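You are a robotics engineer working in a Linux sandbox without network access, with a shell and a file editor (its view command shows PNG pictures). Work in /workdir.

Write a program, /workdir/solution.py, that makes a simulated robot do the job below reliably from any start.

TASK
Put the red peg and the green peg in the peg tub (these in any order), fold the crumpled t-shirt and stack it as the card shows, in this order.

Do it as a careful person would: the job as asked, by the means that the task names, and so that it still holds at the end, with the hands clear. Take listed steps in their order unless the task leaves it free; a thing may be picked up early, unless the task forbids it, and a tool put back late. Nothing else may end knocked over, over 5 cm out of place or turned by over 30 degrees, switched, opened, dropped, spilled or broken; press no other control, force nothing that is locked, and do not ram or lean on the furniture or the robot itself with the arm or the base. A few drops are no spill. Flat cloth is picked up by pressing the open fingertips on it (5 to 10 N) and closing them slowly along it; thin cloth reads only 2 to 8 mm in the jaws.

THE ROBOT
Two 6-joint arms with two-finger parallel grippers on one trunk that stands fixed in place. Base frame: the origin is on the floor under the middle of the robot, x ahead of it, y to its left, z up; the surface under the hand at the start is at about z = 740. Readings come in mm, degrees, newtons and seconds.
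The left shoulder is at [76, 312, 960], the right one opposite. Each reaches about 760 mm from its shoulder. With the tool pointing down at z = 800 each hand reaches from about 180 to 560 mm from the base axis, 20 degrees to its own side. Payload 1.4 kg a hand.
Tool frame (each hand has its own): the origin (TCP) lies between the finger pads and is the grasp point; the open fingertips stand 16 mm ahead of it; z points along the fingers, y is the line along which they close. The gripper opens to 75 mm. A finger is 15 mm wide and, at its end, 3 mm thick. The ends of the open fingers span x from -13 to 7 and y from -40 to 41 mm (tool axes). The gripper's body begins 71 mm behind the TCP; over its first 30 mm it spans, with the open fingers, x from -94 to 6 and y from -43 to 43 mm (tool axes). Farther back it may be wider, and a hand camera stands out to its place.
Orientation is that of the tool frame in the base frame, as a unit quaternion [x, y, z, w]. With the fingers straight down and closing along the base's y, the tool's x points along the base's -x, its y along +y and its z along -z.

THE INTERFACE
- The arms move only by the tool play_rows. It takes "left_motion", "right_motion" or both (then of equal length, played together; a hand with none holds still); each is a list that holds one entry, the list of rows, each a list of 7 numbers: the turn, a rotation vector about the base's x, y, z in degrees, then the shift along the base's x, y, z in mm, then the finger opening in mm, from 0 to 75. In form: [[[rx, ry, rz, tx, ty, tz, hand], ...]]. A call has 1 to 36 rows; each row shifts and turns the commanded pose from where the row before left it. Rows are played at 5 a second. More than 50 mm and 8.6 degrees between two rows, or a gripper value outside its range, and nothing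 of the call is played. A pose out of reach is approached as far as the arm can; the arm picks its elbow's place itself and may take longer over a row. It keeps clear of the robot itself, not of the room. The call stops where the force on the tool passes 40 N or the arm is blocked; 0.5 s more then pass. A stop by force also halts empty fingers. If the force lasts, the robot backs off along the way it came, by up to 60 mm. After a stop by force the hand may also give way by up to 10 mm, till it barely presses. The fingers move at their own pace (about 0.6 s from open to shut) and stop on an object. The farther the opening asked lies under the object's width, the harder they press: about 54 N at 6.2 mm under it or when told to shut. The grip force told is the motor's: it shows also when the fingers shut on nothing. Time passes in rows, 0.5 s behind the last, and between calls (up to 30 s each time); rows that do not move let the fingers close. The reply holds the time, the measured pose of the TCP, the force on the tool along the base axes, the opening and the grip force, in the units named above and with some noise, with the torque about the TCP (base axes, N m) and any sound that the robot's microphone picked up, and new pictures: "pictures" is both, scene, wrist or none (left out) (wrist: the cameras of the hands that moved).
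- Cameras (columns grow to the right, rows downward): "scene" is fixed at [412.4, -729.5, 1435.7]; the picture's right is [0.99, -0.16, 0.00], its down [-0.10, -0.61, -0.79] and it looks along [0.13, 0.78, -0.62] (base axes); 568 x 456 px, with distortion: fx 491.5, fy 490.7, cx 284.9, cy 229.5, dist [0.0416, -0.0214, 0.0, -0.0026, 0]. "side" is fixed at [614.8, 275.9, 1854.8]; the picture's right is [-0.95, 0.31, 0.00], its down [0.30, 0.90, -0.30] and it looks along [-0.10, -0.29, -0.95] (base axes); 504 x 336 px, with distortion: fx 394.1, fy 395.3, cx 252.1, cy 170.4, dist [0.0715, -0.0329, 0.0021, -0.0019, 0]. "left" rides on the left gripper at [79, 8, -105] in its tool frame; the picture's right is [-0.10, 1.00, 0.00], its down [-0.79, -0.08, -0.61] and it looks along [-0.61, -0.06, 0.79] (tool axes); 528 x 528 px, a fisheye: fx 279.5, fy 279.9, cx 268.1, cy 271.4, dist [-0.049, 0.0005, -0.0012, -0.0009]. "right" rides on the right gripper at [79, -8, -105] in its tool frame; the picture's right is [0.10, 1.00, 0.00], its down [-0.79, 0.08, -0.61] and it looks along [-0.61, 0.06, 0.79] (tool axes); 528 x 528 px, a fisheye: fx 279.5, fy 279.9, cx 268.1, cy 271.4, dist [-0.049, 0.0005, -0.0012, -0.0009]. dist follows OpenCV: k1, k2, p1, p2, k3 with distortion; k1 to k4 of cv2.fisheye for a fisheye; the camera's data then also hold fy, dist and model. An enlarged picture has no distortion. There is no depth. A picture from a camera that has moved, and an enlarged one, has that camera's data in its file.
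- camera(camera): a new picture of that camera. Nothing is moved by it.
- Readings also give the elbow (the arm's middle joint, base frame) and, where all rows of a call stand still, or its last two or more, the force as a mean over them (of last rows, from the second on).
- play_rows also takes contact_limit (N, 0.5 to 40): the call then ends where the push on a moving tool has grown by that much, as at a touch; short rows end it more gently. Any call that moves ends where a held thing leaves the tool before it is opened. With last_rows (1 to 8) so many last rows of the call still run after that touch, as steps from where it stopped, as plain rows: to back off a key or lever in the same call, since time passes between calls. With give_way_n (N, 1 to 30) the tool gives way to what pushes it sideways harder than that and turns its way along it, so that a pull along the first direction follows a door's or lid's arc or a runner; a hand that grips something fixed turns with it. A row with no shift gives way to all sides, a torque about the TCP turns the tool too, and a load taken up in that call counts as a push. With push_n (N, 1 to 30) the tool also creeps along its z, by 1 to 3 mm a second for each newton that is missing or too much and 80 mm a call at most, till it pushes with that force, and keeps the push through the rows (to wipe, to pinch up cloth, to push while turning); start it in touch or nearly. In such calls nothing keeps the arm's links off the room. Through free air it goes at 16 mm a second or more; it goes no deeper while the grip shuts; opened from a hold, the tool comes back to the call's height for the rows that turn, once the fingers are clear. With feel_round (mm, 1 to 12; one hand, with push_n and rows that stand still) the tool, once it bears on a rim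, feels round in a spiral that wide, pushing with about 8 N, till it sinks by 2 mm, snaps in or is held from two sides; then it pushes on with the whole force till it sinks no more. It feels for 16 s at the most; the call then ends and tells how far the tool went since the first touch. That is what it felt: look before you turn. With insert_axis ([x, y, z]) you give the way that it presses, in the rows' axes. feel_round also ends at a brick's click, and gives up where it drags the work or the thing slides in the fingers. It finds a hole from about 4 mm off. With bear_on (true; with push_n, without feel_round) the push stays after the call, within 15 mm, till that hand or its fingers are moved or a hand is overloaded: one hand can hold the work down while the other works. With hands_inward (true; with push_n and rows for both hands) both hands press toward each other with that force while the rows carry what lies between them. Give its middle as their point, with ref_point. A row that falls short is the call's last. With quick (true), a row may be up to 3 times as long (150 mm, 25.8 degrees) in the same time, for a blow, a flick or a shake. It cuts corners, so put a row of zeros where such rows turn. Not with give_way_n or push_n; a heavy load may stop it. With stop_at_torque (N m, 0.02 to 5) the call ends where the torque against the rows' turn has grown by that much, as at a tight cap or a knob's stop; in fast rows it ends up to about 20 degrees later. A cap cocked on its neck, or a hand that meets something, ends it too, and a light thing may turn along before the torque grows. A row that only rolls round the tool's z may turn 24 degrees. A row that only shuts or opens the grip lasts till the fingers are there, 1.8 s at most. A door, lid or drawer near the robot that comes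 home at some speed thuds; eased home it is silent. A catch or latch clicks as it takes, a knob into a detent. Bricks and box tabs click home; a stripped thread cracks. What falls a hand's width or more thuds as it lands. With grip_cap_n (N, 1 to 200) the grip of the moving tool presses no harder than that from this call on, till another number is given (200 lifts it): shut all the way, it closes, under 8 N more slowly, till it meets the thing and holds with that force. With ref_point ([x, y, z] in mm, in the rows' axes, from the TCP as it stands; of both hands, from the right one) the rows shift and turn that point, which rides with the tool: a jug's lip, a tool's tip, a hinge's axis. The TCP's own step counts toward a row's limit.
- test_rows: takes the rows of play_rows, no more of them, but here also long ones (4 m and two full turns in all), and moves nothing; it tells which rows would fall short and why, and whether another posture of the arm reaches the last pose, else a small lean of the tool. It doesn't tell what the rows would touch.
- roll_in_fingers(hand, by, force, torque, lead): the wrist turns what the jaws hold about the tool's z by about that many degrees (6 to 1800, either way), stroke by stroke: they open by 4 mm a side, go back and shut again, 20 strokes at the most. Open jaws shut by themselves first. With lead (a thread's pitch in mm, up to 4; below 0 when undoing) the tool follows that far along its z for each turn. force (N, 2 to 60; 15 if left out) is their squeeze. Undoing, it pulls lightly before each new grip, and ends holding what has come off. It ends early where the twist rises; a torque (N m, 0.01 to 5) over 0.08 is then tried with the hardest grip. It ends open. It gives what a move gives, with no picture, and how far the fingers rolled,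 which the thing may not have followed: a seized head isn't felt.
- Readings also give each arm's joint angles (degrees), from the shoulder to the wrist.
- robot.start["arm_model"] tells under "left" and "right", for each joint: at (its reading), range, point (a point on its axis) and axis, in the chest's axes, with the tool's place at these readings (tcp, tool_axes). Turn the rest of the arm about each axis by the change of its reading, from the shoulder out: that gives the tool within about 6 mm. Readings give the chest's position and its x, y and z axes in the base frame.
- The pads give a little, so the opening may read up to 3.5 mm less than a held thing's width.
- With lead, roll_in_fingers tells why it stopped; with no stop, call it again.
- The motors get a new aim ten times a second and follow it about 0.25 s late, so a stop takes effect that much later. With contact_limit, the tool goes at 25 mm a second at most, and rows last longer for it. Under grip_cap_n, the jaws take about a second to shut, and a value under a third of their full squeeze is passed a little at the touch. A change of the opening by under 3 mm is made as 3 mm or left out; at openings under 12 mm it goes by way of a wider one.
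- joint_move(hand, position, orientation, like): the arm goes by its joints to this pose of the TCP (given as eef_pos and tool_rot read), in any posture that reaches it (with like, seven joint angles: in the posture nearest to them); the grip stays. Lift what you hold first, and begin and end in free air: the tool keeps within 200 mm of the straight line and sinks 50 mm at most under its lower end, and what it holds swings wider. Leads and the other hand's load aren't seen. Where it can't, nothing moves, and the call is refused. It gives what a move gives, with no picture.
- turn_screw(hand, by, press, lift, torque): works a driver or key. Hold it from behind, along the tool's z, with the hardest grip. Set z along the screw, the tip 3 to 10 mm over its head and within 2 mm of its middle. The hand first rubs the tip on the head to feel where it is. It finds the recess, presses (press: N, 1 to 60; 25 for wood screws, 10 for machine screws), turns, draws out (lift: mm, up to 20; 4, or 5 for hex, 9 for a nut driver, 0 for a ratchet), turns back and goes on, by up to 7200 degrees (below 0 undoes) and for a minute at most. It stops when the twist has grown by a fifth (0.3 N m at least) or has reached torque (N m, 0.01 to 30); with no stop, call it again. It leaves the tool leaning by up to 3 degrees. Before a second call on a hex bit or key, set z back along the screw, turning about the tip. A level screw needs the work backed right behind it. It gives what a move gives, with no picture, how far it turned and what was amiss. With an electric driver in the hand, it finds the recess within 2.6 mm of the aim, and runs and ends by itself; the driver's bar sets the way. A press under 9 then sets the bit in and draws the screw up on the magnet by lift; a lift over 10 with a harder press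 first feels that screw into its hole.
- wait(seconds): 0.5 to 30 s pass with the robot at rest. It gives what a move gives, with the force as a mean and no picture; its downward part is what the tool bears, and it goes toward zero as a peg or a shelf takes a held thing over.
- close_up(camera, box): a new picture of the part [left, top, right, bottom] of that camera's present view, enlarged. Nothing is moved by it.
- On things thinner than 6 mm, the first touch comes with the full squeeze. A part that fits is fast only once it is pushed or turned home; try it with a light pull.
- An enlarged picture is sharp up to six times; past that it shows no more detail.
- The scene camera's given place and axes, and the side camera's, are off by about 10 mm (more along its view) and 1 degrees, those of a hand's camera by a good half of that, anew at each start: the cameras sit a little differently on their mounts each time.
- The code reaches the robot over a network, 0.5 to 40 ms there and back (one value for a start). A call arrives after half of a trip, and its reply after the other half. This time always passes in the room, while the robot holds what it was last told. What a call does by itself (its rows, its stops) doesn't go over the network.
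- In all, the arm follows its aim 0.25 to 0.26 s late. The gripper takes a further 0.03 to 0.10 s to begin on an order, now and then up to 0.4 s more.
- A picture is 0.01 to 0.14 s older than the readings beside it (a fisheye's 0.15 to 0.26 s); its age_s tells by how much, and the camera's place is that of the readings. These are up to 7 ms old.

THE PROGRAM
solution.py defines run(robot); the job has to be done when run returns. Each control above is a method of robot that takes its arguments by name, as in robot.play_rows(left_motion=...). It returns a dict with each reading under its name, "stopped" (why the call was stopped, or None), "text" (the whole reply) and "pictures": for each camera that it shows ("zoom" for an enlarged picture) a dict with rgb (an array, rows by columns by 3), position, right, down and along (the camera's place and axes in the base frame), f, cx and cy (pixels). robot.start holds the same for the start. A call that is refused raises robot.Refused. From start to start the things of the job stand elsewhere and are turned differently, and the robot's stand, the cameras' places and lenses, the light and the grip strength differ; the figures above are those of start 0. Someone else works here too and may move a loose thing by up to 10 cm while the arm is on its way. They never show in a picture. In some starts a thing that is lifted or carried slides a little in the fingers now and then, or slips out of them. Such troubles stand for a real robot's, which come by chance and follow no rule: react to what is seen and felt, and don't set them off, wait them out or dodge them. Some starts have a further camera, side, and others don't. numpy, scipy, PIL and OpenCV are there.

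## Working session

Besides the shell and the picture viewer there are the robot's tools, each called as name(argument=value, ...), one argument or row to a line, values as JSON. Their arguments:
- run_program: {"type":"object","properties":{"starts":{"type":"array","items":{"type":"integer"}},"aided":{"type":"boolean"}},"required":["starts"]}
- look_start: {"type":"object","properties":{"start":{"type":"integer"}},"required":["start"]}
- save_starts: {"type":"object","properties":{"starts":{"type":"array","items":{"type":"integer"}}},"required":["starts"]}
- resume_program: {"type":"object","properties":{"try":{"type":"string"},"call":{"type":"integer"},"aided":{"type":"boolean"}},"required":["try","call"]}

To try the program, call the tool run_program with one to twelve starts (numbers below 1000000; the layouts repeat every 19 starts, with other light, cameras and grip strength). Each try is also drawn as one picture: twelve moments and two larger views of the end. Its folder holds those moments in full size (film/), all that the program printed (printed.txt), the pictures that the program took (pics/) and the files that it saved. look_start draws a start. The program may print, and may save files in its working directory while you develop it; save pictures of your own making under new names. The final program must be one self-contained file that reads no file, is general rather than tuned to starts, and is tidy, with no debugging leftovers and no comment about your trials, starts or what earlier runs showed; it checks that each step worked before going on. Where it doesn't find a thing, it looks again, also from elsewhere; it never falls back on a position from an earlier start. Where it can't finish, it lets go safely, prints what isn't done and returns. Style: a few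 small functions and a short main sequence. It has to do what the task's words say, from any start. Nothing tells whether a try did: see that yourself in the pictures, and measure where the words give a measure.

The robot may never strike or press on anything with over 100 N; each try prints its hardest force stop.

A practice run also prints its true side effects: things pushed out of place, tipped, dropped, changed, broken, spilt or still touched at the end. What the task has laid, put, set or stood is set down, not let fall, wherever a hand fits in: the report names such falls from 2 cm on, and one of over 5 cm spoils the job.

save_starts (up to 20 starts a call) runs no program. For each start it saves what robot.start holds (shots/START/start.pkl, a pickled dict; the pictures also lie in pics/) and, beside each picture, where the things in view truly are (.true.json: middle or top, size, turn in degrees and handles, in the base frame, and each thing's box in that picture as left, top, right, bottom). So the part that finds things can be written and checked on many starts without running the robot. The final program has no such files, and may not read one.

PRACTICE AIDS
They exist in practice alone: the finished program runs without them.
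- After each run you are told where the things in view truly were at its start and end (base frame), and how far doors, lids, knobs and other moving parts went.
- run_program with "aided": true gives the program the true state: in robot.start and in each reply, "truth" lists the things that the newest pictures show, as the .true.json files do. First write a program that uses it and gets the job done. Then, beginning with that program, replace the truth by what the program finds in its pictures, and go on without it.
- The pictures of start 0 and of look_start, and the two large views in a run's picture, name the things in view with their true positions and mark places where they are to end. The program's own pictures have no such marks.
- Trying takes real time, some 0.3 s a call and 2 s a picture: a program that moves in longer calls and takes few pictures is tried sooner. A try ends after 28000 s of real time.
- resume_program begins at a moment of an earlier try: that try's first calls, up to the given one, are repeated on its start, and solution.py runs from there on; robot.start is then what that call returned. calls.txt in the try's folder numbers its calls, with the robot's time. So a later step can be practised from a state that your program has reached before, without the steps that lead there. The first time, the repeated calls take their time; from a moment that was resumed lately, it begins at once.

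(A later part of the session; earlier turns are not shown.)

```bash
cd /workdir; cat my/things.py my/pegs.py my/shirt.py
```

```text
# ---------------------------------------------------------------- pegs, tub and pile

class Block:
    """A box that stands on the table; its size is length, width, height and how much smaller its foot is than its top."""

    def __init__(self, centre, facing, size):
        self.centre, self.facing, self.size = np.array(centre, float), facing, np.array(size, float)
        self.axes = np.array([way(facing), way(facing + 90)])

    def corners(self):
        return np.array([at(self.centre + (self.size[:2] - less) * (i, j) @ self.axes, height)
                         for i in (-0.5, 0.5) for j in (-0.5, 0.5) for height, less in ((0, self.size[3]), (self.size[2], 0))])

    def distance(self, xy):
        """How far places lie outside its foot."""
        return (np.abs((xy - self.centre) @ self.axes.T) - self.size[:2] / 2).max(-1)

    def cover(self, view, grid):
        """The cells of the table that it hides from a view."""
        d = self.corners() - view.place
        return grid.fill(hull((view.place + d * (TABLE - view.place[2]) / np.minimum(d[:, 2:], -1))[:, :2]))


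def hull(points):
    return cv2.convexHull(np.float32(points))[:, 0].astype(float)


def climb(score, guess, steps):
    """The arguments near a guess at which a score is highest."""
    simplex = guess + np.vstack([np.zeros(len(steps)), np.diag(steps)])
    return optimize.minimize(lambda x: -score(x), guess, method='Nelder-Mead', options={'initial_simplex': simplex, 'xatol': 0.4, 'fatol': np.inf}).x


def evidence(view, grid, colour, height=0.0):
    """For each cell: 1 where it shows the colour, -1 where it shows another, 0 where the view doesn't tell."""
    rgb, seen = view.above(grid, height)
    masks = colours(rgb)
    return seen * np.where(masks[colour], 1, ~masks['grey'] * -1)


def agreed(views, colour, height):
    """The cells of a level plane that show a colour in most of the views that look down on them."""
    return sum(evidence(view, MAP, colour, height) * ((view.place[2] - TABLE) / length(MAP.points() - view.place)) ** 4 for view in views) > 0.02


def blobs(mask, least):
    """The connected parts of a mask on the map that have at least that area, as places."""
    parts, count = ndimage.label(mask)
    return [MAP.xy(np.argwhere(parts == k)) for k in np.flatnonzero(np.bincount(parts[mask], minlength=1) * MAP.cell ** 2 >= least)]


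def fit_block(views, colour, guess):
    """The block near a guess whose outline best matches a colour in the views."""
    grid = Grid(guess.centre - guess.size[0] - 40, guess.centre + guess.size[0] + 40, max(1.0, guess.size[0] / 100))
    views = sorted(views, key=lambda view: -np.abs(evidence(view, grid, colour))[guess.cover(view, grid)].mean() * unit(view.place - at(guess.centre, 0))[2])[:3]
    maps = [evidence(view, grid, colour) for view in views]
    block = lambda x: Block(x[:2], x[2], guess.size)
    return block(climb(lambda x: sum(m[block(x).cover(view, grid)].sum() for view, m in zip(views, maps)), np.r_[guess.centre, guess.facing], (8, 8, 8)))


def spread(places):
    """The heading along which places spread most, and how far they spread along and across it."""
    sizes, axes = np.linalg.eigh(np.cov(places.T))
    return heading(axes[:, 1]), *np.sqrt(12 * sizes[::-1].clip(1))


def find_peg(views, colour):
    """The peg of a colour: a slim blot that isn't part of a print on yellow cloth."""
    yellow, found = agreed(views, 'yellow', 8), []
    for places in blobs(ndimage.binary_closing(agreed(views, colour, 8), iterations=2), 250):
        facing, long, wide = spread(places)
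        inside = MAP.fill(hull(places))
        doubt = abs(np.log(long / 70)) + abs(np.log(wide / 20)) / 2 + 2 * yellow[ndimage.binary_dilation(inside, iterations=5) & ~inside].mean()
        found.append((doubt, facing, *places.mean(0)))
    log('pegs', colour, np.round(found, 2).tolist())  # dev
    return fit_block(views, colour, Block(min(found)[2:], min(found)[1], PEG)) if found and min(found)[0] < 1 else None


def find_tub(views):
    """The tub: the largest blue blot."""
    places = max(blobs(agreed(views, 'blue', 25), 3000), key=len, default=None)
    if places is not None:
        return fit_block(views, 'blue', Block(places.mean(0), spread(places)[0], TUB))


def find_pile(views):
    """The pile, facing the way of its collars: the print's sun stands between its waves and the collar."""
    suns, waves = (blobs(agreed(views, colour, PILE[2]), 1200) for colour in ('red', 'teal'))
    pairs = [(abs(length(sun.mean(0) - wave.mean(0)) - 55), sun.mean(0), wave.mean(0)) for sun in suns for wave in waves]
    doubt, sun, wave = min(pairs, key=lambda pair: pair[0], default=(99, 0, 0))
    if doubt < 20:
        return fit_block(views, 'cloth', Block(sun + 30 * unit(sun - wave), heading(sun - wave), PILE))


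PEG, TUB, PILE = (72, 18, 14, 0), (128, 98, 45, 22), (212, 178, 34, 0)


# ---------------------------------------------------------------- putting the pegs away

def in_tub(views, tub, colour):
    outside = tub.distance(MAP.xy(np.argwhere(agreed(views, colour, 12))))
    return (outside < 0).sum() > max(50, 0.9 * (outside < 40).sum())


def tub_stance(hand, tub, blocks):
    return stance(hand, at(tub.centre - 10 * way(bearing(hand, tub.centre)), 28), tub.facing, 0.1, blocks, steepest=55)


def peg_stance(hand, peg, tub, blocks):
    """The cost of taking a peg to the tub, and the turn of the tool that holds it so that it will lie level in there."""
    into_tub, turned = tub_stance(hand, tub, blocks)
    cost, turned = stance(hand, at(peg.centre, 0), peg.facing, 1, blocks + [tub], tilt=min(turned[1], 30) if turned else 0)
    return cost + min(100, into_tub), turned


def take_peg(rig, hand, peg, turned):
    """Picks a peg up; tells whether the fingers hold it."""
    rig.dash({hand: PARK[hand], other(hand): PARK[other(hand)]})
    if rig.go({hand: [pose(peg.centre, height, *turned, grip=50) for height in (110, 30, -2)]}, [240, 160, 60]):
        rig.grip([hand], 0)
    rig.go({hand: rig.aim[hand] + (0, 0, 110, 0, 0, 0, 0)}, 160)
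    return 5 < rig.width(hand) < 30


def set_down(rig, hand, xy, height, turned):
    """Sets what the hand holds down at a place or, if the way there is barred, where it has got to."""
    there = rig.go({hand: [pose(xy, h, *turned) for h in (110, 70, height)]}, [200, 160, 60])
    rig.let_go([hand], min(OPEN, rig.width(hand) + 14), None if there else height)


def place_in_tub(rig, hand, tub, offset, blocks):
    """Lowers the peg into the tub, after a look whether the tub still stands there; tells whether it could."""
    level = rig.aim[hand][4]
    for _ in range(3):
        turned = tub_stance(hand, tub, blocks)[1]
        if turned is None or not rig.go({hand: pose(tub.centre, 110, *turned)}):
            return False
        seen = find_tub([rig.look(hand)])
        log('tub', vars(tub), seen and vars(seen))  # dev
        if seen is None or length(seen.centre - tub.centre) < 30:
            break
        tub = seen
    set_down(rig, hand, tub.centre + offset * tub.axes[0], 15 + abs(turned[1] - level) / 2, turned)
    return True


def shared_spot(views):
    """The free place on the table that both hands reach best."""
    free = MAP.xy(np.argwhere(ndimage.distance_transform_edt(agreed(views, 'wood', 0)) * MAP.cell > 45))
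    free = free[free[:, 0] > 300]
    return free[np.max([length(free - BASE[hand][:2]) for hand in BASE], 0).argmin()]


def move_peg(rig, views, colour, peg, tub, blocks):
    """Takes a peg to the tub or, if no hand reaches both, to where the other hand can take it."""
    takes = {hand: peg_stance(hand, peg, tub, blocks) for hand in BASE}
    hand = min(BASE, key=lambda hand: takes[hand][0])
    log('move', colour, hand, takes)  # dev
    if takes[hand][1] and take_peg(rig, hand, peg, takes[hand][1]) and not place_in_tub(rig, hand, tub, 13 if colour == 'red' else -13, blocks):
        spot = shared_spot(views)
        set_down(rig, hand, spot, 4, stance(hand, at(spot, 0), bearing(other(hand), spot), 0.2, blocks)[1] or rig.aim[hand][3:6])


def stow_pegs(rig, views, blocks):
    """Puts both pegs in the tub; gives the tub and the colours of the pegs that aren't in it."""
    left = ['red', 'green']
    for _ in range(9):
        tub = find_tub(views)
        if tub:
            left = [colour for colour in ('red', 'green') if not in_tub(views, tub, colour)]
        if not left:
            break
        pegs = [(colour, peg) for colour in left if (peg := find_peg(views, colour))]
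        log('stow', left, tub and vars(tub), [(c, vars(p)) for c, p in pegs])  # dev
        if tub and pegs:
            move_peg(rig, views, *pegs[0], tub, blocks)
            rig.dash(PARK)
            views = [rig.overview(hand) for hand in BASE]
        else:
            views = rig.survey()
    return tub, left


# ---------------------------------------------------------------- seeing the shirt

WORK = Grid((100, -800), (800, 400), 2.0)
WHOLE_HALF = np.array([(158, 0), (164, 256), (205, 250), (235, 340), (139, 397), (53, 438), (0, 420)])
YOKELESS_HALF = np.array([(152, 0), (160, 210), (245, 265), (240, 295), (150, 300), (0, 312)])
DIAGONAL = np.r_[[(130, 255), (215, 290), (205, 340)], WHOLE_HALF[4:], WHOLE_HALF[::-1] * (-1, 1)]
SHAPES = {'whole': (np.r_[WHOLE_HALF, WHOLE_HALF[::-1] * (-1, 1)], (0, 90, 180, 270)),
          'yokeless': (np.r_[YOKELESS_HALF, YOKELESS_HALF[::-1] * (-1, 1)], (180,)),
          'diagonal': (DIAGONAL, (40,)), 'mirrored': (DIAGONAL * (-1, 1), (-40,))}
PRINT = ((-80, 210), (80, 210), (80, 340), (-80, 340))
CORNERS = {'sleeve': ((228, 320), (1, 0.3)), 'hem': ((158, 0), (1, -1))}


class Flat:
    """Where the shirt lies if it is flat. Its own axes: u from its middle to the left of the way it faces, v from its hem."""

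    def __init__(self, x):
        self.facing = wrap(x[2])
        self.axes = np.array([way(x[2] + 90), way(x[2])])
        self.hem = x[:2] - 215 * self.axes[1]

    def place(self, uv):
        return self.hem + np.asarray(uv) @ self.axes

    def own(self, xy):
        return (xy - self.hem) @ self.axes.T


class Shirt:
    """The loose shirt as a view shows it."""

    def __init__(self, view, blocks):
        rgb, seen = view.above(WORK, 3)
        masks = colours(rgb)
        for block in blocks:
            seen &= ~ndimage.binary_dilation(block.cover(view, WORK), iterations=6)
        parts, count = ndimage.label(ndimage.binary_opening(ndimage.binary_closing(masks['cloth'] & seen, iterations=2)))
        self.mask = ndimage.binary_fill_holes(parts == np.argmax([0, *ndimage.sum(masks['yellow'], parts, range(1, count + 1))])) & (count > 0)
        self.evidence = np.where(self.mask, 1, np.where(seen & ~masks['dark'], -1, -0.3))
        self.places = WORK.xy(np.argwhere(self.mask))
        self.print = self.mask & (masks['red'] | masks['teal'])
        self.face_up = self.print.sum() * WORK.cell ** 2 > 500

    def around(self, place):
        return self.places[length(self.places - place) < 40]

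    def inward(self, place):
        """The way from a place on the outline into the cloth."""
        return unit(self.around(place).mean(0) - place)

    def bluntness(self, place):
        """The share of a place's surroundings that is cloth."""
        return len(self.around(place)) * WORK.cell ** 2 / (np.pi * 40 ** 2)

    def tips(self, toward):
        """The corners of the outline, those farthest in a direction and the sharp ones first."""
        return sorted(hull(self.places), key=lambda place: 200 * self.bluntness(place) - place @ toward)

    def fit(self, outline, facings, beyond=0):
        """The share of what lies beyond an x that doesn't match an outline, and where that outline matches best."""
        evidence = self.evidence * (WORK.points()[..., 0] > beyond)

        def overlap(x):
            flat = Flat(x)
            return evidence[WORK.fill(flat.place(outline))].sum() + self.print[WORK.fill(flat.place(PRINT))].sum()

        starts = [np.r_[self.places.mean(0) - Flat(np.r_[0, 0, facing]).place(outline.mean(0) * 0.9), facing] for facing in facings]
        flat = Flat(max((climb(overlap, start, (15, 15, 8)) for start in starts), key=overlap))
        return (WORK.fill(flat.place(outline)) != self.mask)[evidence != 0].sum() / max(1, (evidence == 1).sum()), flat

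    def recognise(self):
        """The name of the shape that it lies in (None if it is none of the known ones), and where."""
        misfit, flat, shape = min(((*self.fit(*SHAPES[shape]), shape) for shape in SHAPES), key=lambda fit: fit[0])
        log('fit', shape, round(flat.facing), '%.3f' % misfit, 'up' if self.face_up else 'down')  # dev
        return shape if misfit < (0.15 if shape == 'yokeless' else 0.2) else None, flat

    def corner(self, flat, part, side):
        """The place of a sleeve's end or of a corner of the hem; side is 1 where u is positive, else -1."""
        where, outward = np.array(CORNERS[part]) * (side, 1)
        gaps = length(self.places - flat.place(where))
        near = self.places[gaps < gaps.min() + 70]
        return near[(near @ (outward @ flat.axes)).argmax()]

    def edge(self, flat, side, low, high):
        """The outline's u on one side as a straight line over v (slope, offset), from where it shows between two values of v."""
        own = flat.own(self.places)
        rim = np.array([(side * (side * band[:, 0]).max(), v) for v in range(low, high, 10) if len(band := own[abs(own[:, 1] - v) < 3])])
        rim = rim[self.evidence[tuple(np.int32(WORK.cells(flat.place(rim + (8 * side, 0)))).T)] == -1]
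        return stats.theilslopes(*rim.T)[:2] if len(rim) > 3 else None
```

```bash
cd /workdir; cat my/spread.py my/fold.py my/dev.py my/m2.py
```

```text
# ---------------------------------------------------------------- spreading the shirt

LEFT_Y = -160.0
TWIST = {'left': (-50, 33), 'right': (-100, 100)}
SIDES = {'left': 1, 'right': -1}
TRAILS = {'left': ((-420, 540), (-690, 545), (-400, 275), (-115, 22)), 'right': ((-330, 540), (-100, 545), (-380, 275), (-650, 22))}


def see_shirt(rig, blocks, tag=''):
    view = rig.overview('right')
    snap(rig, tag, view, blocks)  # dev
    return Shirt(view, blocks)


def moved(waypoint, x=0.0, y=0.0, z=0.0, grip=None):
    return np.r_[waypoint[:3] + (x, y, z), waypoint[3:6], waypoint[6] if grip is None else grip]


def grasp_pose(hand, edge, inward, bite, opening, blocks):
    """The waypoint from which the fingers gather a bite of cloth from its edge, or None if it is out of reach."""
    xy = edge + (bite - opening / 2) * inward
    turned = stance(hand, at(xy, -4), heading(inward) + 90, 0.4, blocks, leans=(0,))[1]
    return turned and pose(xy, 0, *turned, grip=opening)


def reaches(rig, shirt, edges, blocks):
    """Whether the hands get to these places on the edge at the same time."""
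    spots = {hand: grasp_pose(hand, edge, shirt.inward(edge), 30, 40, blocks) for hand, edge in edges.items()}
    return all(spot is not None for spot in spots.values()) and rig.can({hand: [moved(spot, z=130), moved(spot, z=2)] for hand, spot in spots.items()})


def holds(rig, hands):
    return all(0.7 < rig.width(hand) < 20 for hand in hands)


def pinch(rig, spots, depth=11):
    """Presses the open fingertips on the cloth at these waypoints and closes them along it; tells whether all hold it."""
    log('pinch', spots)  # dev
    if not rig.dash({hand: moved(spot, z=130) for hand, spot in spots.items()}):
        return False
    rig.go({hand: [moved(spot, z=36), moved(spot, z=2)] for hand, spot in spots.items()}, [220, 60])
    low = {hand: moved(spot, z=max(rig.tip(hand)[2] - spot[2], 0) - depth) for hand, spot in spots.items()}
    steps = ((2, None), (0.8, None), (-1.6, 0), (-0.4, 0), (0.8, 0))
    if not rig.go({hand: [moved(spot, z=by, grip=grip) for by, grip in steps] for hand, spot in low.items()}, [70, 6.5, 6.5, 6.5, 6.5]):
        rig.grip(spots, 0)
    return holds(rig, spots)


def take(rig, hands, spot_for):
    """Pinches the cloth with each hand, biting deeper where one came up empty; spot_for gives the waypoints."""
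    empty = list(hands)
    for deeper in (0, 14, 28):
        spots = {hand: spot_for(hand, deeper) for hand in empty}
        if any(spot is None for spot in spots.values()):
            break
        pinch(rig, spots)
        empty = [hand for hand in hands if not holds(rig, [hand])]
        if not empty:
            return True
        rig.let_go(empty, 40)
    rig.let_go(hands, 40)
    return False


def take_edges(rig, shirt, edges, blocks, bite=36, opening=46):
    return take(rig, edges, lambda hand, deeper: grasp_pose(hand, edges[hand], shirt.inward(edges[hand]), bite + deeper, min(OPEN, opening + deeper), blocks))


def carry(rig, steps, gap, speed=220, left_y=LEFT_Y):
    """Takes both hands, a gap apart, through steps (left x, height, right x, height); the tools turn with the line between them."""
    first = {hand: rig.aim[hand].copy() for hand in BASE}
    paths = {hand: [] for hand in BASE}
    for left_x, left_height, right_x, right_height in steps:
        turned = wrap(heading((left_x - right_x, gap)) - heading(first['left'] - first['right']))
        for hand, xy, height in (('left', (left_x, left_y), left_height), ('right', (right_x, left_y - gap), right_height)):
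            paths[hand].append(pose(xy, height, bearing(hand, xy) + np.clip(first[hand][3] + turned - bearing(hand, xy), *TWIST[hand])))
    return rig.go(paths, speed) and holds(rig, BASE)


def lift(rig):
    return rig.go({hand: moved(rig.aim[hand], z=70) for hand in BASE})


def stretch(rig):
    """Lifts the shirt by both hands and draws them apart till it is taut; gives the gap between them, or None."""
    gap = length(rig.aim['left'][:2] - rig.aim['right'][:2]) - 20
    lift(rig)
    while carry(rig, [(420, 440, 420, 440)], gap):
        lag = gap - (rig.tip('left') - rig.tip('right'))[1]
        log('stretch', round(gap), round(lag), np.round(rig.last['left_force']), np.round(rig.last['right_force']))  # dev
        if lag > 9 or gap > 480:
            return gap - 2.5 * max(lag - 6, 0)
        gap += 25


def spread_out(rig, shirt, edges, blocks):
    """Hangs the shirt from two places and lays it down toward the robot."""
    if take_edges(rig, shirt, edges, blocks):
        gap = stretch(rig)
        laid = gap and carry(rig, [(x, height, x, height) for x, height in ((595, 440), (570, 360), (410, 180), (258, 20))], gap)
        rig.let_go(BASE, 44, None if laid else 60)


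def string_out(rig, shirt, tips, side, blocks):
    """Hangs the shirt from the first of the tips in reach and trails it over the table, so that this tip ends up at one side and the corner farthest from it at the other."""
    tip = next((tip for tip in tips if grasp_pose('right', tip, shirt.inward(tip), 42, 60, blocks) is not None), tips[0])
    if take_edges(rig, shirt, {'right': tip}, blocks, 42, 60):
        path = [pose((340, y), height, bearing('right', (340, y))) for y, height in TRAILS[side]]
        laid = rig.go({'right': [moved(rig.aim['right'], z=140), *path]}) and holds(rig, ['right'])
        rig.let_go(['right'], 50, None if laid else 60)


def flatten(rig, blocks):
    """Spreads the shirt by its ends till the hem corner and the sleeve of its own right side offer themselves; gives it and those places, or None."""
    trailing, chance = None, np.random.default_rng(0)
    for count in range(LIMIT):
        shirt = see_shirt(rig, blocks, 'look')
        shape, flat = shirt.recognise()
        ends = {hand: shirt.tips(way(90 * side))[0] for hand, side in SIDES.items()}
        if shape:
            own_right = 1 if shirt.face_up else -1
            edges = {'left': shirt.corner(flat, 'hem', own_right), 'right': shirt.corner(flat, 'sleeve', own_right)}
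            if shape == 'mirrored' and shirt.face_up and reaches(rig, shirt, edges, blocks):
                return shirt, edges
            hem_hidden = shape == ('diagonal' if shirt.face_up else 'mirrored')
            tip, side = (shirt.corner(flat, 'sleeve', -own_right), 'right') if hem_hidden else (edges['left'], 'left')
            tips = [tip, *shirt.tips(way(-90))]
        elif trailing and length(ends['left'] - ends['right']) > 420 and reaches(rig, shirt, ends, blocks):
            spread_out(rig, shirt, ends, blocks)
            trailing = None
            continue
        elif trailing:
            tips, side = shirt.tips(way(90 * SIDES[trailing])), 'right'
        else:
            tips, side = shirt.tips(way(chance.uniform(-50, 50) if count else -90)), 'left'
        string_out(rig, shirt, tips, side, blocks)
        trailing = other(side)


# ---------------------------------------------------------------- folding

HALF_WIDTH = 90.0
LENGTH = 222.0
FOLD_Y = -110.0
SIDE_VIEW = pose((300, -120), 280, 10, 3, -28, OPEN)
AT_HEM = {'left': (-126, 4, 0), 'right': (-68, -10, 0)}
HEM_UP = {'left': (-145, -4, 18), 'right': (-76, -14, 0)}
AT_FOLD = {'left': (44, 6, -9), 'right': (115, 26, 0)}
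RAISED = {'left': (30, 8, -22), 'right': (120, 30, -14)}
TURNING = {'left': (-10, 10, -12), 'right': (92, 28, -6)}
ABREAST = {'left': (-50, 16, 0), 'right': (55, 33, -10)}
BACKWARD = {'left': (-58, 8, -24), 'right': (55, 2, 28)}
OVER_THE_FOLD = ((0.2, 0.7, HEM_UP), (0.6, 0.78, HEM_UP), (0, 0.98, HEM_UP), (-0.75, 0.38, AT_HEM), (-0.98, 0.14, AT_HEM))


def lay_and_fold_near_side(rig, shirt, edges, blocks):
    """Lays the shirt face down with its collar to the right and turns the held side in; tells whether the rest lies flat."""
    if not take_edges(rig, shirt, edges, blocks, 22, 30):
        return False
    left_y = min(-150, *(block.corners()[:, 1].min() - 35 for block in blocks))
    steps = [(400, 400, 440, 470), (595, 390, 605, 460), DIP, (420, 170, 420, 275), (236, 52, 240, 125), (246, 58, 250, 112), (285, 44, 290, 70), (306, 16, 322, 24)]
    if not (lift(rig) and carry(rig, steps, GAP, [220, 220, 200, 200, 200, 110, 110, 110], left_y)):
        rig.let_go(BASE, 40, 60)
        return False
    rig.let_go(['left'], 30)
    rig.dash({'left': SIDE_VIEW})
    view = rig.look('left')
    shirt = Shirt(view, blocks)
    snap(rig, 'held', view, blocks)  # dev
    misfit, flat = shirt.fit(SHAPES['whole'][0], [-90], 330)
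    edge = shirt.edge(flat, -1, 100, 300)
    log('held', flat.hem, flat.facing, '%.3f' % misfit, edge, flat.own(rig.tip('right')[:2]), GAP, DIP)  # dev
    more = np.clip(2 * (-np.polyval(edge, 320) - HALF_WIDTH), -20, 80) if edge else 0
    rig.dash({'left': PARK['left']})
    rig.go({'right': moved(rig.aim['right'], *(more * flat.axes[0]), -6)}, 80)
    rig.let_go(['right'], 30)
    return misfit < 0.4 and not shirt.face_up


def flip(rig, edge, inward, flap, blocks):
    """Turns a flap of that width over by its edge with the right hand."""
    if not take(rig, ['right'], lambda hand, deeper: grasp_pose(hand, edge, unit(inward), 22 + deeper, 30 + deeper, blocks)):
        return False
    spot, end = rig.aim['right'], edge + (2 * flap - 20) * inward
    rig.go({'right': [pose(spot[:2] + share * (end - spot[:2]), height, spot[3], (1 - share) * spot[4])
                      for share, height in ((0.12, 0.3 * flap), (0.5, 0.65 * flap), (0.85, 0.4 * flap + 5), (1, 18))]}, 150)
    rig.let_go(['right'], 30)
    return True


def fold_far_side(rig, blocks):
    """Turns the far side in by its sleeve, and then its hem corner if that hasn't followed; gives the strip and where the shirt lay, or None."""
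    shirt = see_shirt(rig, blocks, 'near')
    misfit, flat = shirt.fit(SHAPES['whole'][0], [-90], 330)
    sleeve = shirt.corner(flat, 'sleeve', 1)
    log('near', flat.hem, flat.facing, '%.3f' % misfit, shirt.edge(flat, -1, 40, 380), flat.own(sleeve), SLANT)  # dev
    if flip(rig, sleeve, np.array([-1, SLANT]) @ flat.axes, flat.own(sleeve)[0] - HALF_WIDTH, blocks):
        shirt = see_shirt(rig, blocks, 'strip')
        corner = shirt.corner(flat, 'hem', 1)
        log('strip', shirt.edge(flat, -1, 40, 380), shirt.edge(flat, 1, 40, 380), flat.own(corner))  # dev
        if flat.own(corner)[0] > HALF_WIDTH + 35:
            flip(rig, corner + 15 * flat.axes[1], -flat.axes[0], flat.own(corner)[0] - HALF_WIDTH, blocks)
            shirt = see_shirt(rig, blocks, 'strip')
        return shirt, flat


def take_corners(rig, shirt, back, turns):
    """Takes the two corners of the folded shirt's end that points along a heading, the near one with the left hand."""
    def spot_for(hand, deeper):
        outward = way(back + 45 * SIDES[hand])
        return pose(shirt.places[(shirt.places @ outward).argmax()] - (12 + deeper / 2) * outward, 0, *turns[hand], grip=40 + deeper)

    rig.dash({'left': moved(spot_for('left', 0), -10, 100, 130), 'right': moved(spot_for('right', 0), 40, 0, 150)})
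    return take(rig, BASE, spot_for)


def fold_in_half(rig, shirt, flat):
    """Lifts the hem, draws the strip along by it till its collar is in reach of both hands, and lays the hem on the shoulders."""
    if not take_corners(rig, shirt, flat.facing + 180, AT_HEM):
        return False
    held = {hand: rig.tip(hand)[:2] for hand in BASE}
    chest = shirt.places[abs(flat.own(shirt.places)[:, 1] - 320) < 70].mean(0)
    back = unit((held['left'] + held['right']) / 2 - chest)
    crease = (shirt.places @ back).min() + LENGTH
    log('half', held, chest, heading(back), crease)  # dev
    paths = {}
    for hand, xy in held.items():
        radius = xy @ back - crease
        pivot = xy + (FOLD_Y - crease - radius) * back
        paths[hand] = [pose(xy + 15 * back, 50, *AT_HEM[hand])] + [pose(pivot + radius * along * back, radius * up, *turns[hand]) for along, up, turns in OVER_THE_FOLD]
    laid = rig.go(paths, 140) and holds(rig, BASE)
    rig.let_go(BASE, 34, None if laid else 60)
    rig.dash({'left': PARK['left']})
    return laid


def swing(rig, steps, speed):
    """Takes both hands, as far apart as they are, through steps (middle, height, heading from the right hand to the left, the tools' turns)."""
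    gap = length(rig.tip('left') - rig.tip('right'))
    return rig.go({hand: [pose(np.maximum(middle + side * gap / 2 * way(across), (185, -np.inf)), height, *turns[hand]) for middle, height, across, turns in steps]
                   for hand, side in SIDES.items()}, speed) and holds(rig, BASE)


def stack(rig, pile, blocks):
    """Hangs the folded shirt by the corners of its fold, turns it and lays it on the pile, face up and collar first."""
    shirt = see_shirt(rig, blocks, 'packet')
    log('packet', cv2.minAreaRect(np.float32(shirt.places)))  # dev
    if not take_corners(rig, shirt, 90, AT_FOLD):
        return False
    start, across = (rig.aim['left'][:2] + rig.aim['right'][:2]) / 2, pile.facing + 90
    over = lambda ahead: pile.centre + ahead * pile.axes[0]
    log('stack', start, pile.centre, pile.facing)  # dev
    steps = [(start - (0, 10), 80, 180, AT_FOLD), (start - (0, 20), 260, 180, RAISED), ((start + over(140)) / 2, 290, 135, TURNING), (over(140), 285, across, ABREAST)]
    lay = [(over(20), 185, across, ABREAST), (over(-80), 90, across, BACKWARD), (over(-102), 60, across, BACKWARD)]
    laid = swing(rig, steps + lay, [180] * 4 + [130] * 3)
    rig.let_go(BASE, 34, None if laid else 80)
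    return laid


# ---------------------------------------------------------------- dev helpers
import os, pickle, time
np.set_printoptions(suppress=True, linewidth=200, precision=1)
T0 = time.time()
START = int(os.getcwd().split('start')[-1].split('_')[0]) if 'start' in os.getcwd() else -1
CALLS = [0]


def log(*a):
    with open('log.txt', 'a') as f:
        print(*a, file=f)


def report(rig, rows, first):
    r = rig.last
    odd = [l for l in r['text'].split('\n') if not l.startswith(('time_s', 'left_', 'right_', 'chest', 'left joints allow', 'right joints allow'))]
    log('  [%.1f|%.0f]' % (r['time_s'], time.time() - T0), *['%s %s e%s F%s w%.1f f%.0f' % (h[0], np.round(rig.tip(h)).astype(int), np.round(-rig.step(h, *rig.read(h))[[3, 4, 5, 0, 1, 2]] * -1).astype(int) if first + 36 >= len(rows[h]) else '-', np.round(r[h + '_force']).astype(int), rig.width(h), r[h + '_finger_force']) for h in rows], *odd)


def thing(r, name):
    return [t for t in r.get('truth', []) if t['name'] == name and 'centre' in t]


SEQ = [0]


def keep(tag, rig, **data):
    """Saves a state with the truth."""
    SEQ[0] += 1
    t = thing(rig.last, 'yellow t-shirt')
    if t:
        t = t[0]
        log('##', SEQ[0], tag, 't=%.1f' % rig.last['time_s'], 'open', t['lies_open'], 'top', t['top_z'], np.array(t['own_corners'] + [t['neck']]).astype(int).tolist())
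    else:
        log('##', SEQ[0], tag, 't=%.1f' % rig.last['time_s'])
    state = {k: v for k, v in vars(rig).items() if k not in ('robot', 'last', 'table', 'hidden')}
    data = {k: (vars(v) if isinstance(v, View) else v) for k, v in data.items()}
    pickle.dump(dict(tag=tag, truth=t, time=rig.last['time_s'], state=state, **data), open('k%02d_%s.pkl' % (SEQ[0], tag), 'wb'))
    if not os.path.exists('rig.pkl'):
        pickle.dump((rig.table, rig.hidden), open('rig.pkl', 'wb'))


def restore(robot, path):
    rig = Rig(robot)
    d = pickle.load(open(path, 'rb'))
    vars(rig).update(d['state'])
    rig.table, rig.hidden = pickle.load(open(os.path.dirname(path) + '/rig.pkl', 'rb'))
    return rig, d


def snap(rig, tag, view, blocks, **data):
    rig.last['truth'] = rig.robot.camera(camera='scene').get('truth', []) if AIDED[0] else []
    keep(tag, rig, view=view, blocks=[vars(b) for b in blocks], **data)


AIDED = [True]

LIMIT = 9
SLANT = (0.0, 0.1)[START // 2 % 2]
GAP = (305, 325, 345)[START % 3]
DIP = ((585, 320, 590, 440), (510, 285, 515, 370))[START % 2]


def main(robot):
    rig = Rig(robot)
    rig.draw_in()
    views = rig.survey()
    pile = find_pile(views)
    tub, left = stow_pegs(rig, views, [pile])
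    blocks = [pile, tub]
    done = 0
    found = flatten(rig, blocks)
    strip = found and lay_and_fold_near_side(rig, *found, blocks) and fold_far_side(rig, blocks)
    if strip:
        done = 1 + (fold_in_half(rig, *strip) and 1 + stack(rig, pile, blocks))
    rig.dash(PARK)
    for hand in BASE:
        snap(rig, 'end', rig.overview(hand), blocks)
    log(rig.last['truth'])
    print(left, done)


def run(robot):
    try:
        main(robot)
    except Exception:
        import traceback
        log(traceback.format_exc())
        print('CRASH')
```

```bash
cd /workdir; ls runs | tail -15; ls runs/033_start8 runs/033_start16; cat my/lg.sh my/show.py my/ld.py; my/lg.sh 033_start16 220 | tail -40
```

```text
032_start6
032_start7
032_start8
033_start0
033_start1
033_start10
033_start12
033_start16
033_start2
033_start3
033_start4
033_start5
033_start6
033_start7
033_start8
runs/033_start16:
calls.txt
film
film.png
k01_look.pkl
k02_look.pkl
k03_look.pkl
k04_look.pkl
k05_held.pkl
k06_near.pkl
k07_strip.pkl
k08_strip.pkl
k09_end.pkl
k10_end.pkl
log.txt
pics
printed.txt
rig.pkl
solution.py

runs/033_start8:
calls.txt
film
film.png
k01_look.pkl
k02_look.pkl
k03_look.pkl
k04_look.pkl
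k05_held.pkl
k06_near.pkl
k07_strip.pkl
k08_strip.pkl
k09_packet.pkl
k10_end.pkl
k11_end.pkl
log.txt
pics
printed.txt
rig.pkl
solution.py
#!/bin/bash
grep -v -e '^pegs' -e '^locate' -e '^calib' /workdir/runs/$1/log.txt | sed -e "s/np.float64//g; s/array//g" | tr '\n' '~' | sed -e "s/'size'[^}]*}//g; s/\([0-9]\.[0-9]\)[0-9]*/\1/g; s/'centre': //g; s/'facing': //g" | tr '~' '\n' | cut -c1-${2:-230}
import sys,glob,pickle
exec(''.join(open(f'/workdir/my/{n}.py').read() for n in ('kin','see')))
sys.path.insert(0,'/workdir/my'); import cam
def view_of(d):
    v=View.__new__(View); vars(v).update(d); return v
def draw(f,G,key='view',mask=True):
    d=pickle.load(open(f,'rb')); v=view_of(d[key]); im=v.above(G,float(__import__('os').environ.get('H',3)))[0]
    im=np.ascontiguousarray(im[::-1,::-1]); px=lambda q:tuple(np.int32(np.array(G.shape)-1-G.cells(q))[::-1].tolist())
    if d.get('truth'):
        t=d['truth']
        for n,q in zip(('H1','H2','S1','S2','N'),t['own_corners']+[t['neck']]):
            cv2.circle(im,px(q),2,(255,0,255),-1); cv2.putText(im,n,px(q),0,.4,(0,0,255),1)
    for line in d.get('lines',[]):
        cv2.polylines(im,[np.array([px(q) for q in line])],False,(0,255,255),1)
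    for q in d.get('marks',[]): cv2.drawMarker(im,px(q),(255,255,255),0,8)
    return im
if __name__=='__main__':
    cell=float(sys.argv[1]); cols=int(sys.argv[2]); import os; G=Grid(*eval(os.environ.get("G","(140,-700),(700,160)")),cell)
    fs=[f for p in sys.argv[3:] for f in sorted(glob.glob(p))]
    fs=[f for f in fs if 'view' in pickle.load(open(f,'rb'))]
    cam.sheet([draw(f,G) for f in fs],cols,'/workdir/my/a.png',[f.split('start')[1].split('/')[0]+' '+f.split('/')[-1][1:-4] for f in fs])
import sys,glob,pickle,re
log=lambda *a:None
exec(''.join(open(f'/workdir/my/{n}.py').read() for n in ('kin','see','things','shirt')))
sys.path.insert(0,'/workdir/my'); import cam
np.set_printoptions(suppress=True,linewidth=200,precision=2)
def view_of(d):
    v=View.__new__(View); vars(v).update(d); return v
def load(f):
    d=pickle.load(open(f,'rb')); v=view_of(d['view']); blocks=[Block(b['centre'],b['facing'],b['size']) for b in d.get('blocks',[])]
    return d,v,blocks
def name(f): return f.split('start')[1].replace('/k',' ')[:-4]
held [ 380.5 -124.4] -88.5 0.0 ((-0.0), (-111.0)) [-67.3 349. ] 325 (585, 320, 590, 440)
  [166.8|1865] l [240 297 960] e[5 1 0 0 0 0] F[ 3 -1  2] w74.9 f0
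  [168.5|1896] r [ 402 -475  759] e[ 0 -2  1  0  0  0] F[-3  1  1] w1.7 f55
  [170.3|1912] r [ 402 -473  865] e[ 0  0 -3  0  0  0] F[-1  2 -2] w29.5 f0
  [173.0|1915] l [239 297 960] e[4 2 0 0 0 0] F[1 0 1] w74.9 f0 r [ 303 -215 1091] e[ 2  0  0  0  0 -1] F[ 0  0 -1] w74.4 f0
## 6 near t=174.0 open 0.7 top 770.0 [[322, -140, 755], [524, -115, 743], [523, -438, 741], [402, -470, 753], [424, -536, 742]]
near [ 372.6 -124.5] -86.7 0.0 ((0.0), (-107.9)) [200.7 365.6] 0.0
pinch {'right': ([ 587. , -478.4,  740. ,  -68.7,   20. ,    0. ,   30. ])}
  [176.7|1923] r [ 586 -476  872] e[-1  2  2  0  0  0] F[-12   4  -3] w29.5 f0
  [178.4|1928] r [ 588 -477  747] e[1 1 5 0 0 0] F[-3  1  0] w29.5 f0
  [180.1|1946] r [ 591 -479  746] e[ 3 -1  9  0 -1  0] F[-1  1  2] w1.9 f55
  [182.7|1974] r [ 397 -491  761] e[ 4 -1  3 -1 -1  0] F[ 3 -2  0] w1.9 f55
  [184.4|1991] r [ 391 -491  864] e[-2 -1 -4  0  0  0] F[-4  3 -2] w30.0 f0
  [186.7|1995] l [239 297 960] e[4 2 0 0 0 0] F[ 1 -2  1] w74.9 f0 r [ 301 -215 1091] e[0 0 1 0 0 0] F[-2 -2 -4] w74.9 f0
## 7 strip t=187.7 open 0.5 top 780.0 [[326, -143, 755], [532, -147, 742], [448, -439, 750], [410, -470, 747], [434, -536, 742]]
strip ((0.0), (-106.1)) ((-0.2), (171.4)) [159.9  30.7]
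pinch {'right': ([ 527.9, -161.4,  740. ,   86.5,    0. ,    0. ,   30. ])}
  [189.3|2000] r [ 526 -161  862] e[-2  0 -8  0  1  0] F[1 0 2] w30.5 f0
  [191.0|2006] r [ 529 -160  745] e[0 2 3 0 0 0] F[-1 -1  2] w30.5 f0
  [192.7|2024] r [ 529 -161  743] e[0 1 8 0 0 0] F[1 1 2] w1.9 f55
  [194.5|2053] r [ 416 -169  755] e[ 0 -1 -3  0  0  0] F[5 1 0] w1.9 f55
  [196.2|2080] r [ 413 -168  864] e[-3  0 -4  0  0  0] F[-5 -3 -2] w30.0 f0
  [197.3|2082] l [239 296 960] e[4 1 0 0 0 0] F[0 1 0] w74.9 f0 r [ 300 -215 1091] e[-1  0  1  1  0  0] F[ 0 -2 -3] w74.9 f0
## 8 strip t=198.3 open 0.5 top 781.0 [[332, -141, 755], [419, -165, 753], [449, -439, 750], [411, -470, 747], [434, -536, 742]]
  [201.0|2094] l [283 -38 872] e[2 2 2 0 0 0] F[-3  5  0] w39.6 f0 r [ 500 -147  890] e[0 2 0 0 0 0] F[10  2  2] w40.1 f0
pinch {'left': ([ 291., -140.,  740., -126.,    4.,    0.,   40.]), 'right': ([ 460., -149.,  740.,  -68.,  -10.,    0.,   40.])}
  [201.9|2096] l [ 292 -137  873] e[1 2 3 0 0 0] F[-4 11 -2] w39.6 f0 r [ 461 -151  867] e[ 1 -2 -3  0  0  0] F[8 1 0] w40.1 f0
  [203.6|2113] l [ 292 -141  750] e[ 1 -1  8  0 -1  0] F[-4  8  2] w39.6 f0 r [ 463 -150  746] e[ 2 -1  4  0  0  0] F[0 0 3] w40.1 f0
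  [205.4|2170] l [ 296 -146  750] e[ 5 -6 10 -1 -1  0] F[-1  2  2] w3.4 f55 r [ 461 -149  746] e[ 0  0 10  0  0  0] F[-1  0  5] w2.9 f55
half {'left': ([ 296.2, -145.8]), 'right': ([ 460.5, -149.4])} [ 396.2 -442.6] 93.4 -358.4
  [209.5|2247] l [ 299 -143  891] e[ -6 134 126  25  -3  -9] F[-2  9 -3] w3.4 f54 r [ 459 -140  874] e[ -8 120 109   2   1  -4] F[0 0 2] w2.9 f55 left hand out of reach, approached as far as the arm can: row 18 (row 18: 
  [210.6|2267] l [ 298 -145  802] e[-1 -2  2  0  0  0] F[ 0 -2  3] w3.4 f55 r [ 460 -141  801] e[ 1 -1  1  0  0  0] F[1 0 2] w2.9 f55
  [212.4|2283] l [ 299 -144  893] e[  0  -1 -17   1   1   0] F[ 3 -5  0] w34.3 f0 r [ 458 -141  904] e[-2  0 -6  0  0  0] F[ 2 -1 -3] w33.8 f0 left hand out of reach, approached as far as the arm can: row 6 (row 6: the a
  [214.3|2286] l [239 296 964] e[ 4  1  4  1 -1  0] F[ 1 -2  2] w74.9 f0
  [215.8|2288] l [239 296 964] e[ 4  0  4  1 -1  0] F[0 0 0] w74.9 f0 r [ 282 -450  962] e[ 2  0  2  0 -1  0] F[-1  1 -1] w74.6 f0
  [217.6|2290] r [ 281 -450  961] e[1 0 1 0 0 0] F[ 2 -2  0] w74.6 f0 l [ 333  112 1114] e[-2  2  4  0  0  0] F[-1  4 -5] w74.9 f0
## 9 end t=218.6 open 0.3 top 797.0 [[348, -132, 764], [422, -150, 775], [422, -233, 749], [382, -263, 747], [401, -330, 742]]
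  [220.7|2297] l [233 294 966] e[-2 -1  6  0  0  0] F[ 3 -2  3] w74.9 f0 r [ 302 -216 1092] e[ 2 -1  2  0  0  0] F[-1 -3 -3] w74.6 f0
## 10 end t=221.7 open 0.3 top 797.0 [[348, -132, 764], [422, -150, 775], [422, -233, 749], [382, -263, 747], [401, -330, 742]]
[{'name': 'red peg', [605.0, 382.0, 751.0], , {'name': 'peg tub', 'top': [601.0, 369.0, 744.0], , {'name': 'green peg', [606.0, 358.0, 766.0], , {'name': 'yellow t-shirt', [377.0, -195.0, 755.0], 'corners': [[483.0, -108
```

```bash
cd /workdir; grep -h "out of reach" runs/033_start16/log.txt | cut -c1-700; echo; my/lg.sh 033_start8 240 | tail -34; H=3 G="(140,-700),(700,420)" python3 my/show.py 2.2 3 'runs/033_start8/k0[5-9]*' 'runs/033_start8/k1[01]*'
```

```text
  [209.5|2247] l [ 299 -143  891] e[ -6 134 126  25  -3  -9] F[-2  9 -3] w3.4 f54 r [ 459 -140  874] e[ -8 120 109   2   1  -4] F[0 0 2] w2.9 f55 left hand out of reach, approached as far as the arm can: row 18 (row 18: the arm would meet the other arm; short by 12.0 mm and 2.0 degrees)
  [212.4|2283] l [ 299 -144  893] e[  0  -1 -17   1   1   0] F[ 3 -5  0] w34.3 f0 r [ 458 -141  904] e[-2  0 -6  0  0  0] F[ 2 -1 -3] w33.8 f0 left hand out of reach, approached as far as the arm can: row 6 (row 6: the arm would meet the other arm; short by 9.0 mm and 0.0 degrees)

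  [211.0|2155] l [235 293 960] e[ 0 -2  0  0  0  0] F[2 0 0] w74.9 f0 r [ 299 -218 1096] e[-1 -3  7  1 -1 -1] F[-2  1  1] w74.9 f0
## 8 strip t=212.0 open 0.5 top 776.0 [[311, -149, 747], [449, -125, 768], [449, -424, 757], [353, -484, 757], [444, -526, 742]]
  [214.6|2164] l [263 -43 871] e[ 2  2  1 -1  0  0] F[-3  6 -2] w39.9 f0 r [ 494 -126  890] e[2 0 0 0 0 0] F[12  3  2] w39.9 f0
pinch {'left': ([ 270.5, -144.4,  740. , -126. ,    4. ,    0. ,   40. ]), 'right': ([ 453.6, -126.5,  740. ,  -68. ,  -10. ,    0. ,   40. ])}
  [215.6|2166] l [ 274 -143  874] e[4 1 3 0 0 0] F[-6 12 -1] w39.9 f0 r [ 452 -129  868] e[ 0 -2 -2  0  0  0] F[5 0 1] w39.9 f0
  [217.3|2185] l [ 273 -146  753] e[ 3 -2 11 -1  0  0] F[-1  1  5] w39.9 f0 r [ 453 -127  746] e[ 1 -1  4  0  0  0] F[-1 -1  2] w39.9 f0
  [219.1|2217] l [ 275 -150  753] e[ 4 -6 11 -1 -1  0] F[-1  2  2] w2.4 f58 r [ 454 -124  745] e[ 1  2 10  1  0  0] F[0 0 2] w3.5 f57
half {'left': ([ 274.9, -150.5]), 'right': ([ 453.9, -124.3])} [ 372.5 -436. ] 91.5 -344.2
  [225.4|2350] l [ 283 -286  775] e[ 4 -1  9 -1 -1  0] F[-4 12  3] w2.4 f57 r [ 458 -297  772] e[0 4 3 1 0 0] F[ 4 -1 -1] w3.5 f57 the right upper arm leant on something, up to 6 N
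  [227.2|2374] l [ 281 -284  864] e[  2   1 -12   1   0   0] F[  4 -14   0] w34.3 f0 r [ 457 -299  874] e[-1  2 -5  0  1  0] F[-2  1 -2] w33.6 f0 left hand out of reach, approached as far as the arm can: row 6 (row 6: the arm would meet the
  [229.1|2378] l [235 294 966] e[-1 -1  6  0 -1  0] F[ 0 -1 -4] w74.9 f0
  [231.5|2381] l [233 295 967] e[-2  0  6  0 -1  0] F[1 0 0] w74.9 f0 r [ 299 -221 1096] e[ 0 -6  6  0  0 -1] F[-2 -2 -3] w74.9 f0
## 9 packet t=232.5 open 0.3 top 803.0 [[320, -276, 782], [445, -310, 794], [443, -250, 749], [341, -302, 754], [423, -354, 742]]
packet ((379.5, -267.4), (219.5, 252.7), 84.6)
  [234.3|2387] l [258 -72 878] e[-4  0  8  0  0  0] F[-2  5 -2] w39.9 f0 r [ 539 -174  893] e[22  4  3  1 -5  1] F[-13  -1  -6] w39.5 f0
pinch {'left': ([ 272.5, -172.5,  740. ,   44. ,    6. ,   -9. ,   40. ]), 'right': ([ 477.5, -178.5,  740. ,  115. ,   26. ,    0. ,   40. ])}
  [235.2|2388] l [ 272 -172  879] e[-1  0  9  0  0  0] F[-4 10 -3] w39.9 f0 r [ 480 -181  877] e[ 3 -3  7  0  0  0] F[6 0 0] w39.5 f0
  [236.9|2397] l [ 272 -176  755] e[ 0 -4 13  0  0  0] F[0 0 1] w39.9 f0 r [ 480 -180  752] e[ 3 -2 10  0  0  0] F[-1 -1  4] w39.5 f0
  [238.7|2416] l [ 274 -183  759] e[  2 -10  14  -2  -1   0] F[ 3 -5  2] w4.2 f57 r [ 477 -181  750] e[ 1 -2  7  0  0  0] F[ 1  1 -1] w0.0 f44
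  [240.4|2454] r [ 478 -182  854] e[ 1 -3  1  0  1  0] F[-2  0 -2] w39.9 f0
pinch {'right': ([ 472.6, -183.4,  740. ,  115. ,   26. ,    0. ,   54. ])}
  [241.6|2486] r [ 473 -184  872] e[ 1 -1  2  0  1  0] F[ 0  0 -1] w53.9 f0
  [243.4|2526] r [ 473 -184  752] e[ 1  0 10  0  0  0] F[-6 -1  3] w53.9 f0
  [245.1|2578] r [ 471 -185  751] e[-1 -2  9  0  1  0] F[-1  0  2] w2.8 f57
stack [ 372.5 -178. ] [284.6 208.8] -4.7
  [252.8|2685] l [244 307 868] e- F[ 1 -1  0] w3.5 f57 r [231 117 870] e- F[0 1 0] w2.4 f57
  [254.2|2708] l [193 312 807] e[ 1 -3  7 -1 -1  1] F[ 2 -2  3] w3.5 f57 r [191 121 810] e[ 6  1 10  2 -1  0] F[ 0 -2  2] w2.4 f57
  [255.9|2727] l [187 311 914] e[-4 -4  4 -1  0  0] F[-4 -1 -3] w34.3 f0 r [189 113 911] e[ 4 -6  1  1  0  0] F[3 5 0] w33.6 f0
  [257.8|2743] l [233 294 964] e[-2 -1  4  0 -1  0] F[-2  2 -3] w74.9 f0 r [ 277 -453  964] e[-2 -4  4  0 -1  0] F[-5  3 -3] w74.9 f0
  [259.6|2750] r [ 277 -454  964] e[-2 -4  4  0 -1  0] F[-2  1 -1] w74.9 f0 l [ 330  111 1114] e[-5  1  4  0  1  0] F[ 0  1 -2] w74.9 f0
## 10 end t=260.6 open 0.3 top 822.0 [[314, 294, 782], [352, 74, 742], [320, 94, 780], [299, 274, 796], [390, 198, 783]]
  [262.8|2761] l [235 295 966] e[ 0  0  6  1 -1  0] F[ 0 -1  0] w74.9 f0 r [ 300 -220 1097] e[ 1 -4  7 -1  1 -1] F[-1 -1  0] w74.9 f0
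## 11 end t=263.8 open 0.3 top 822.0 [[314, 294, 782], [352, 74, 742], [320, 94, 780], [299, 274, 796], [390, 198, 783]]
[{'name': 'red peg', [663.0, 160.0, 751.0], , {'name': 'peg tub', 'top': [655.0, 145.0, 744.0], , {'name': 'green peg', [656.0, 134.0, 751.0], , {'name': 'yellow t-shirt', [266.0, 195.0, 789.0], 'corners': [[356.0, 302.0, 781.0], [174.0, 30
```

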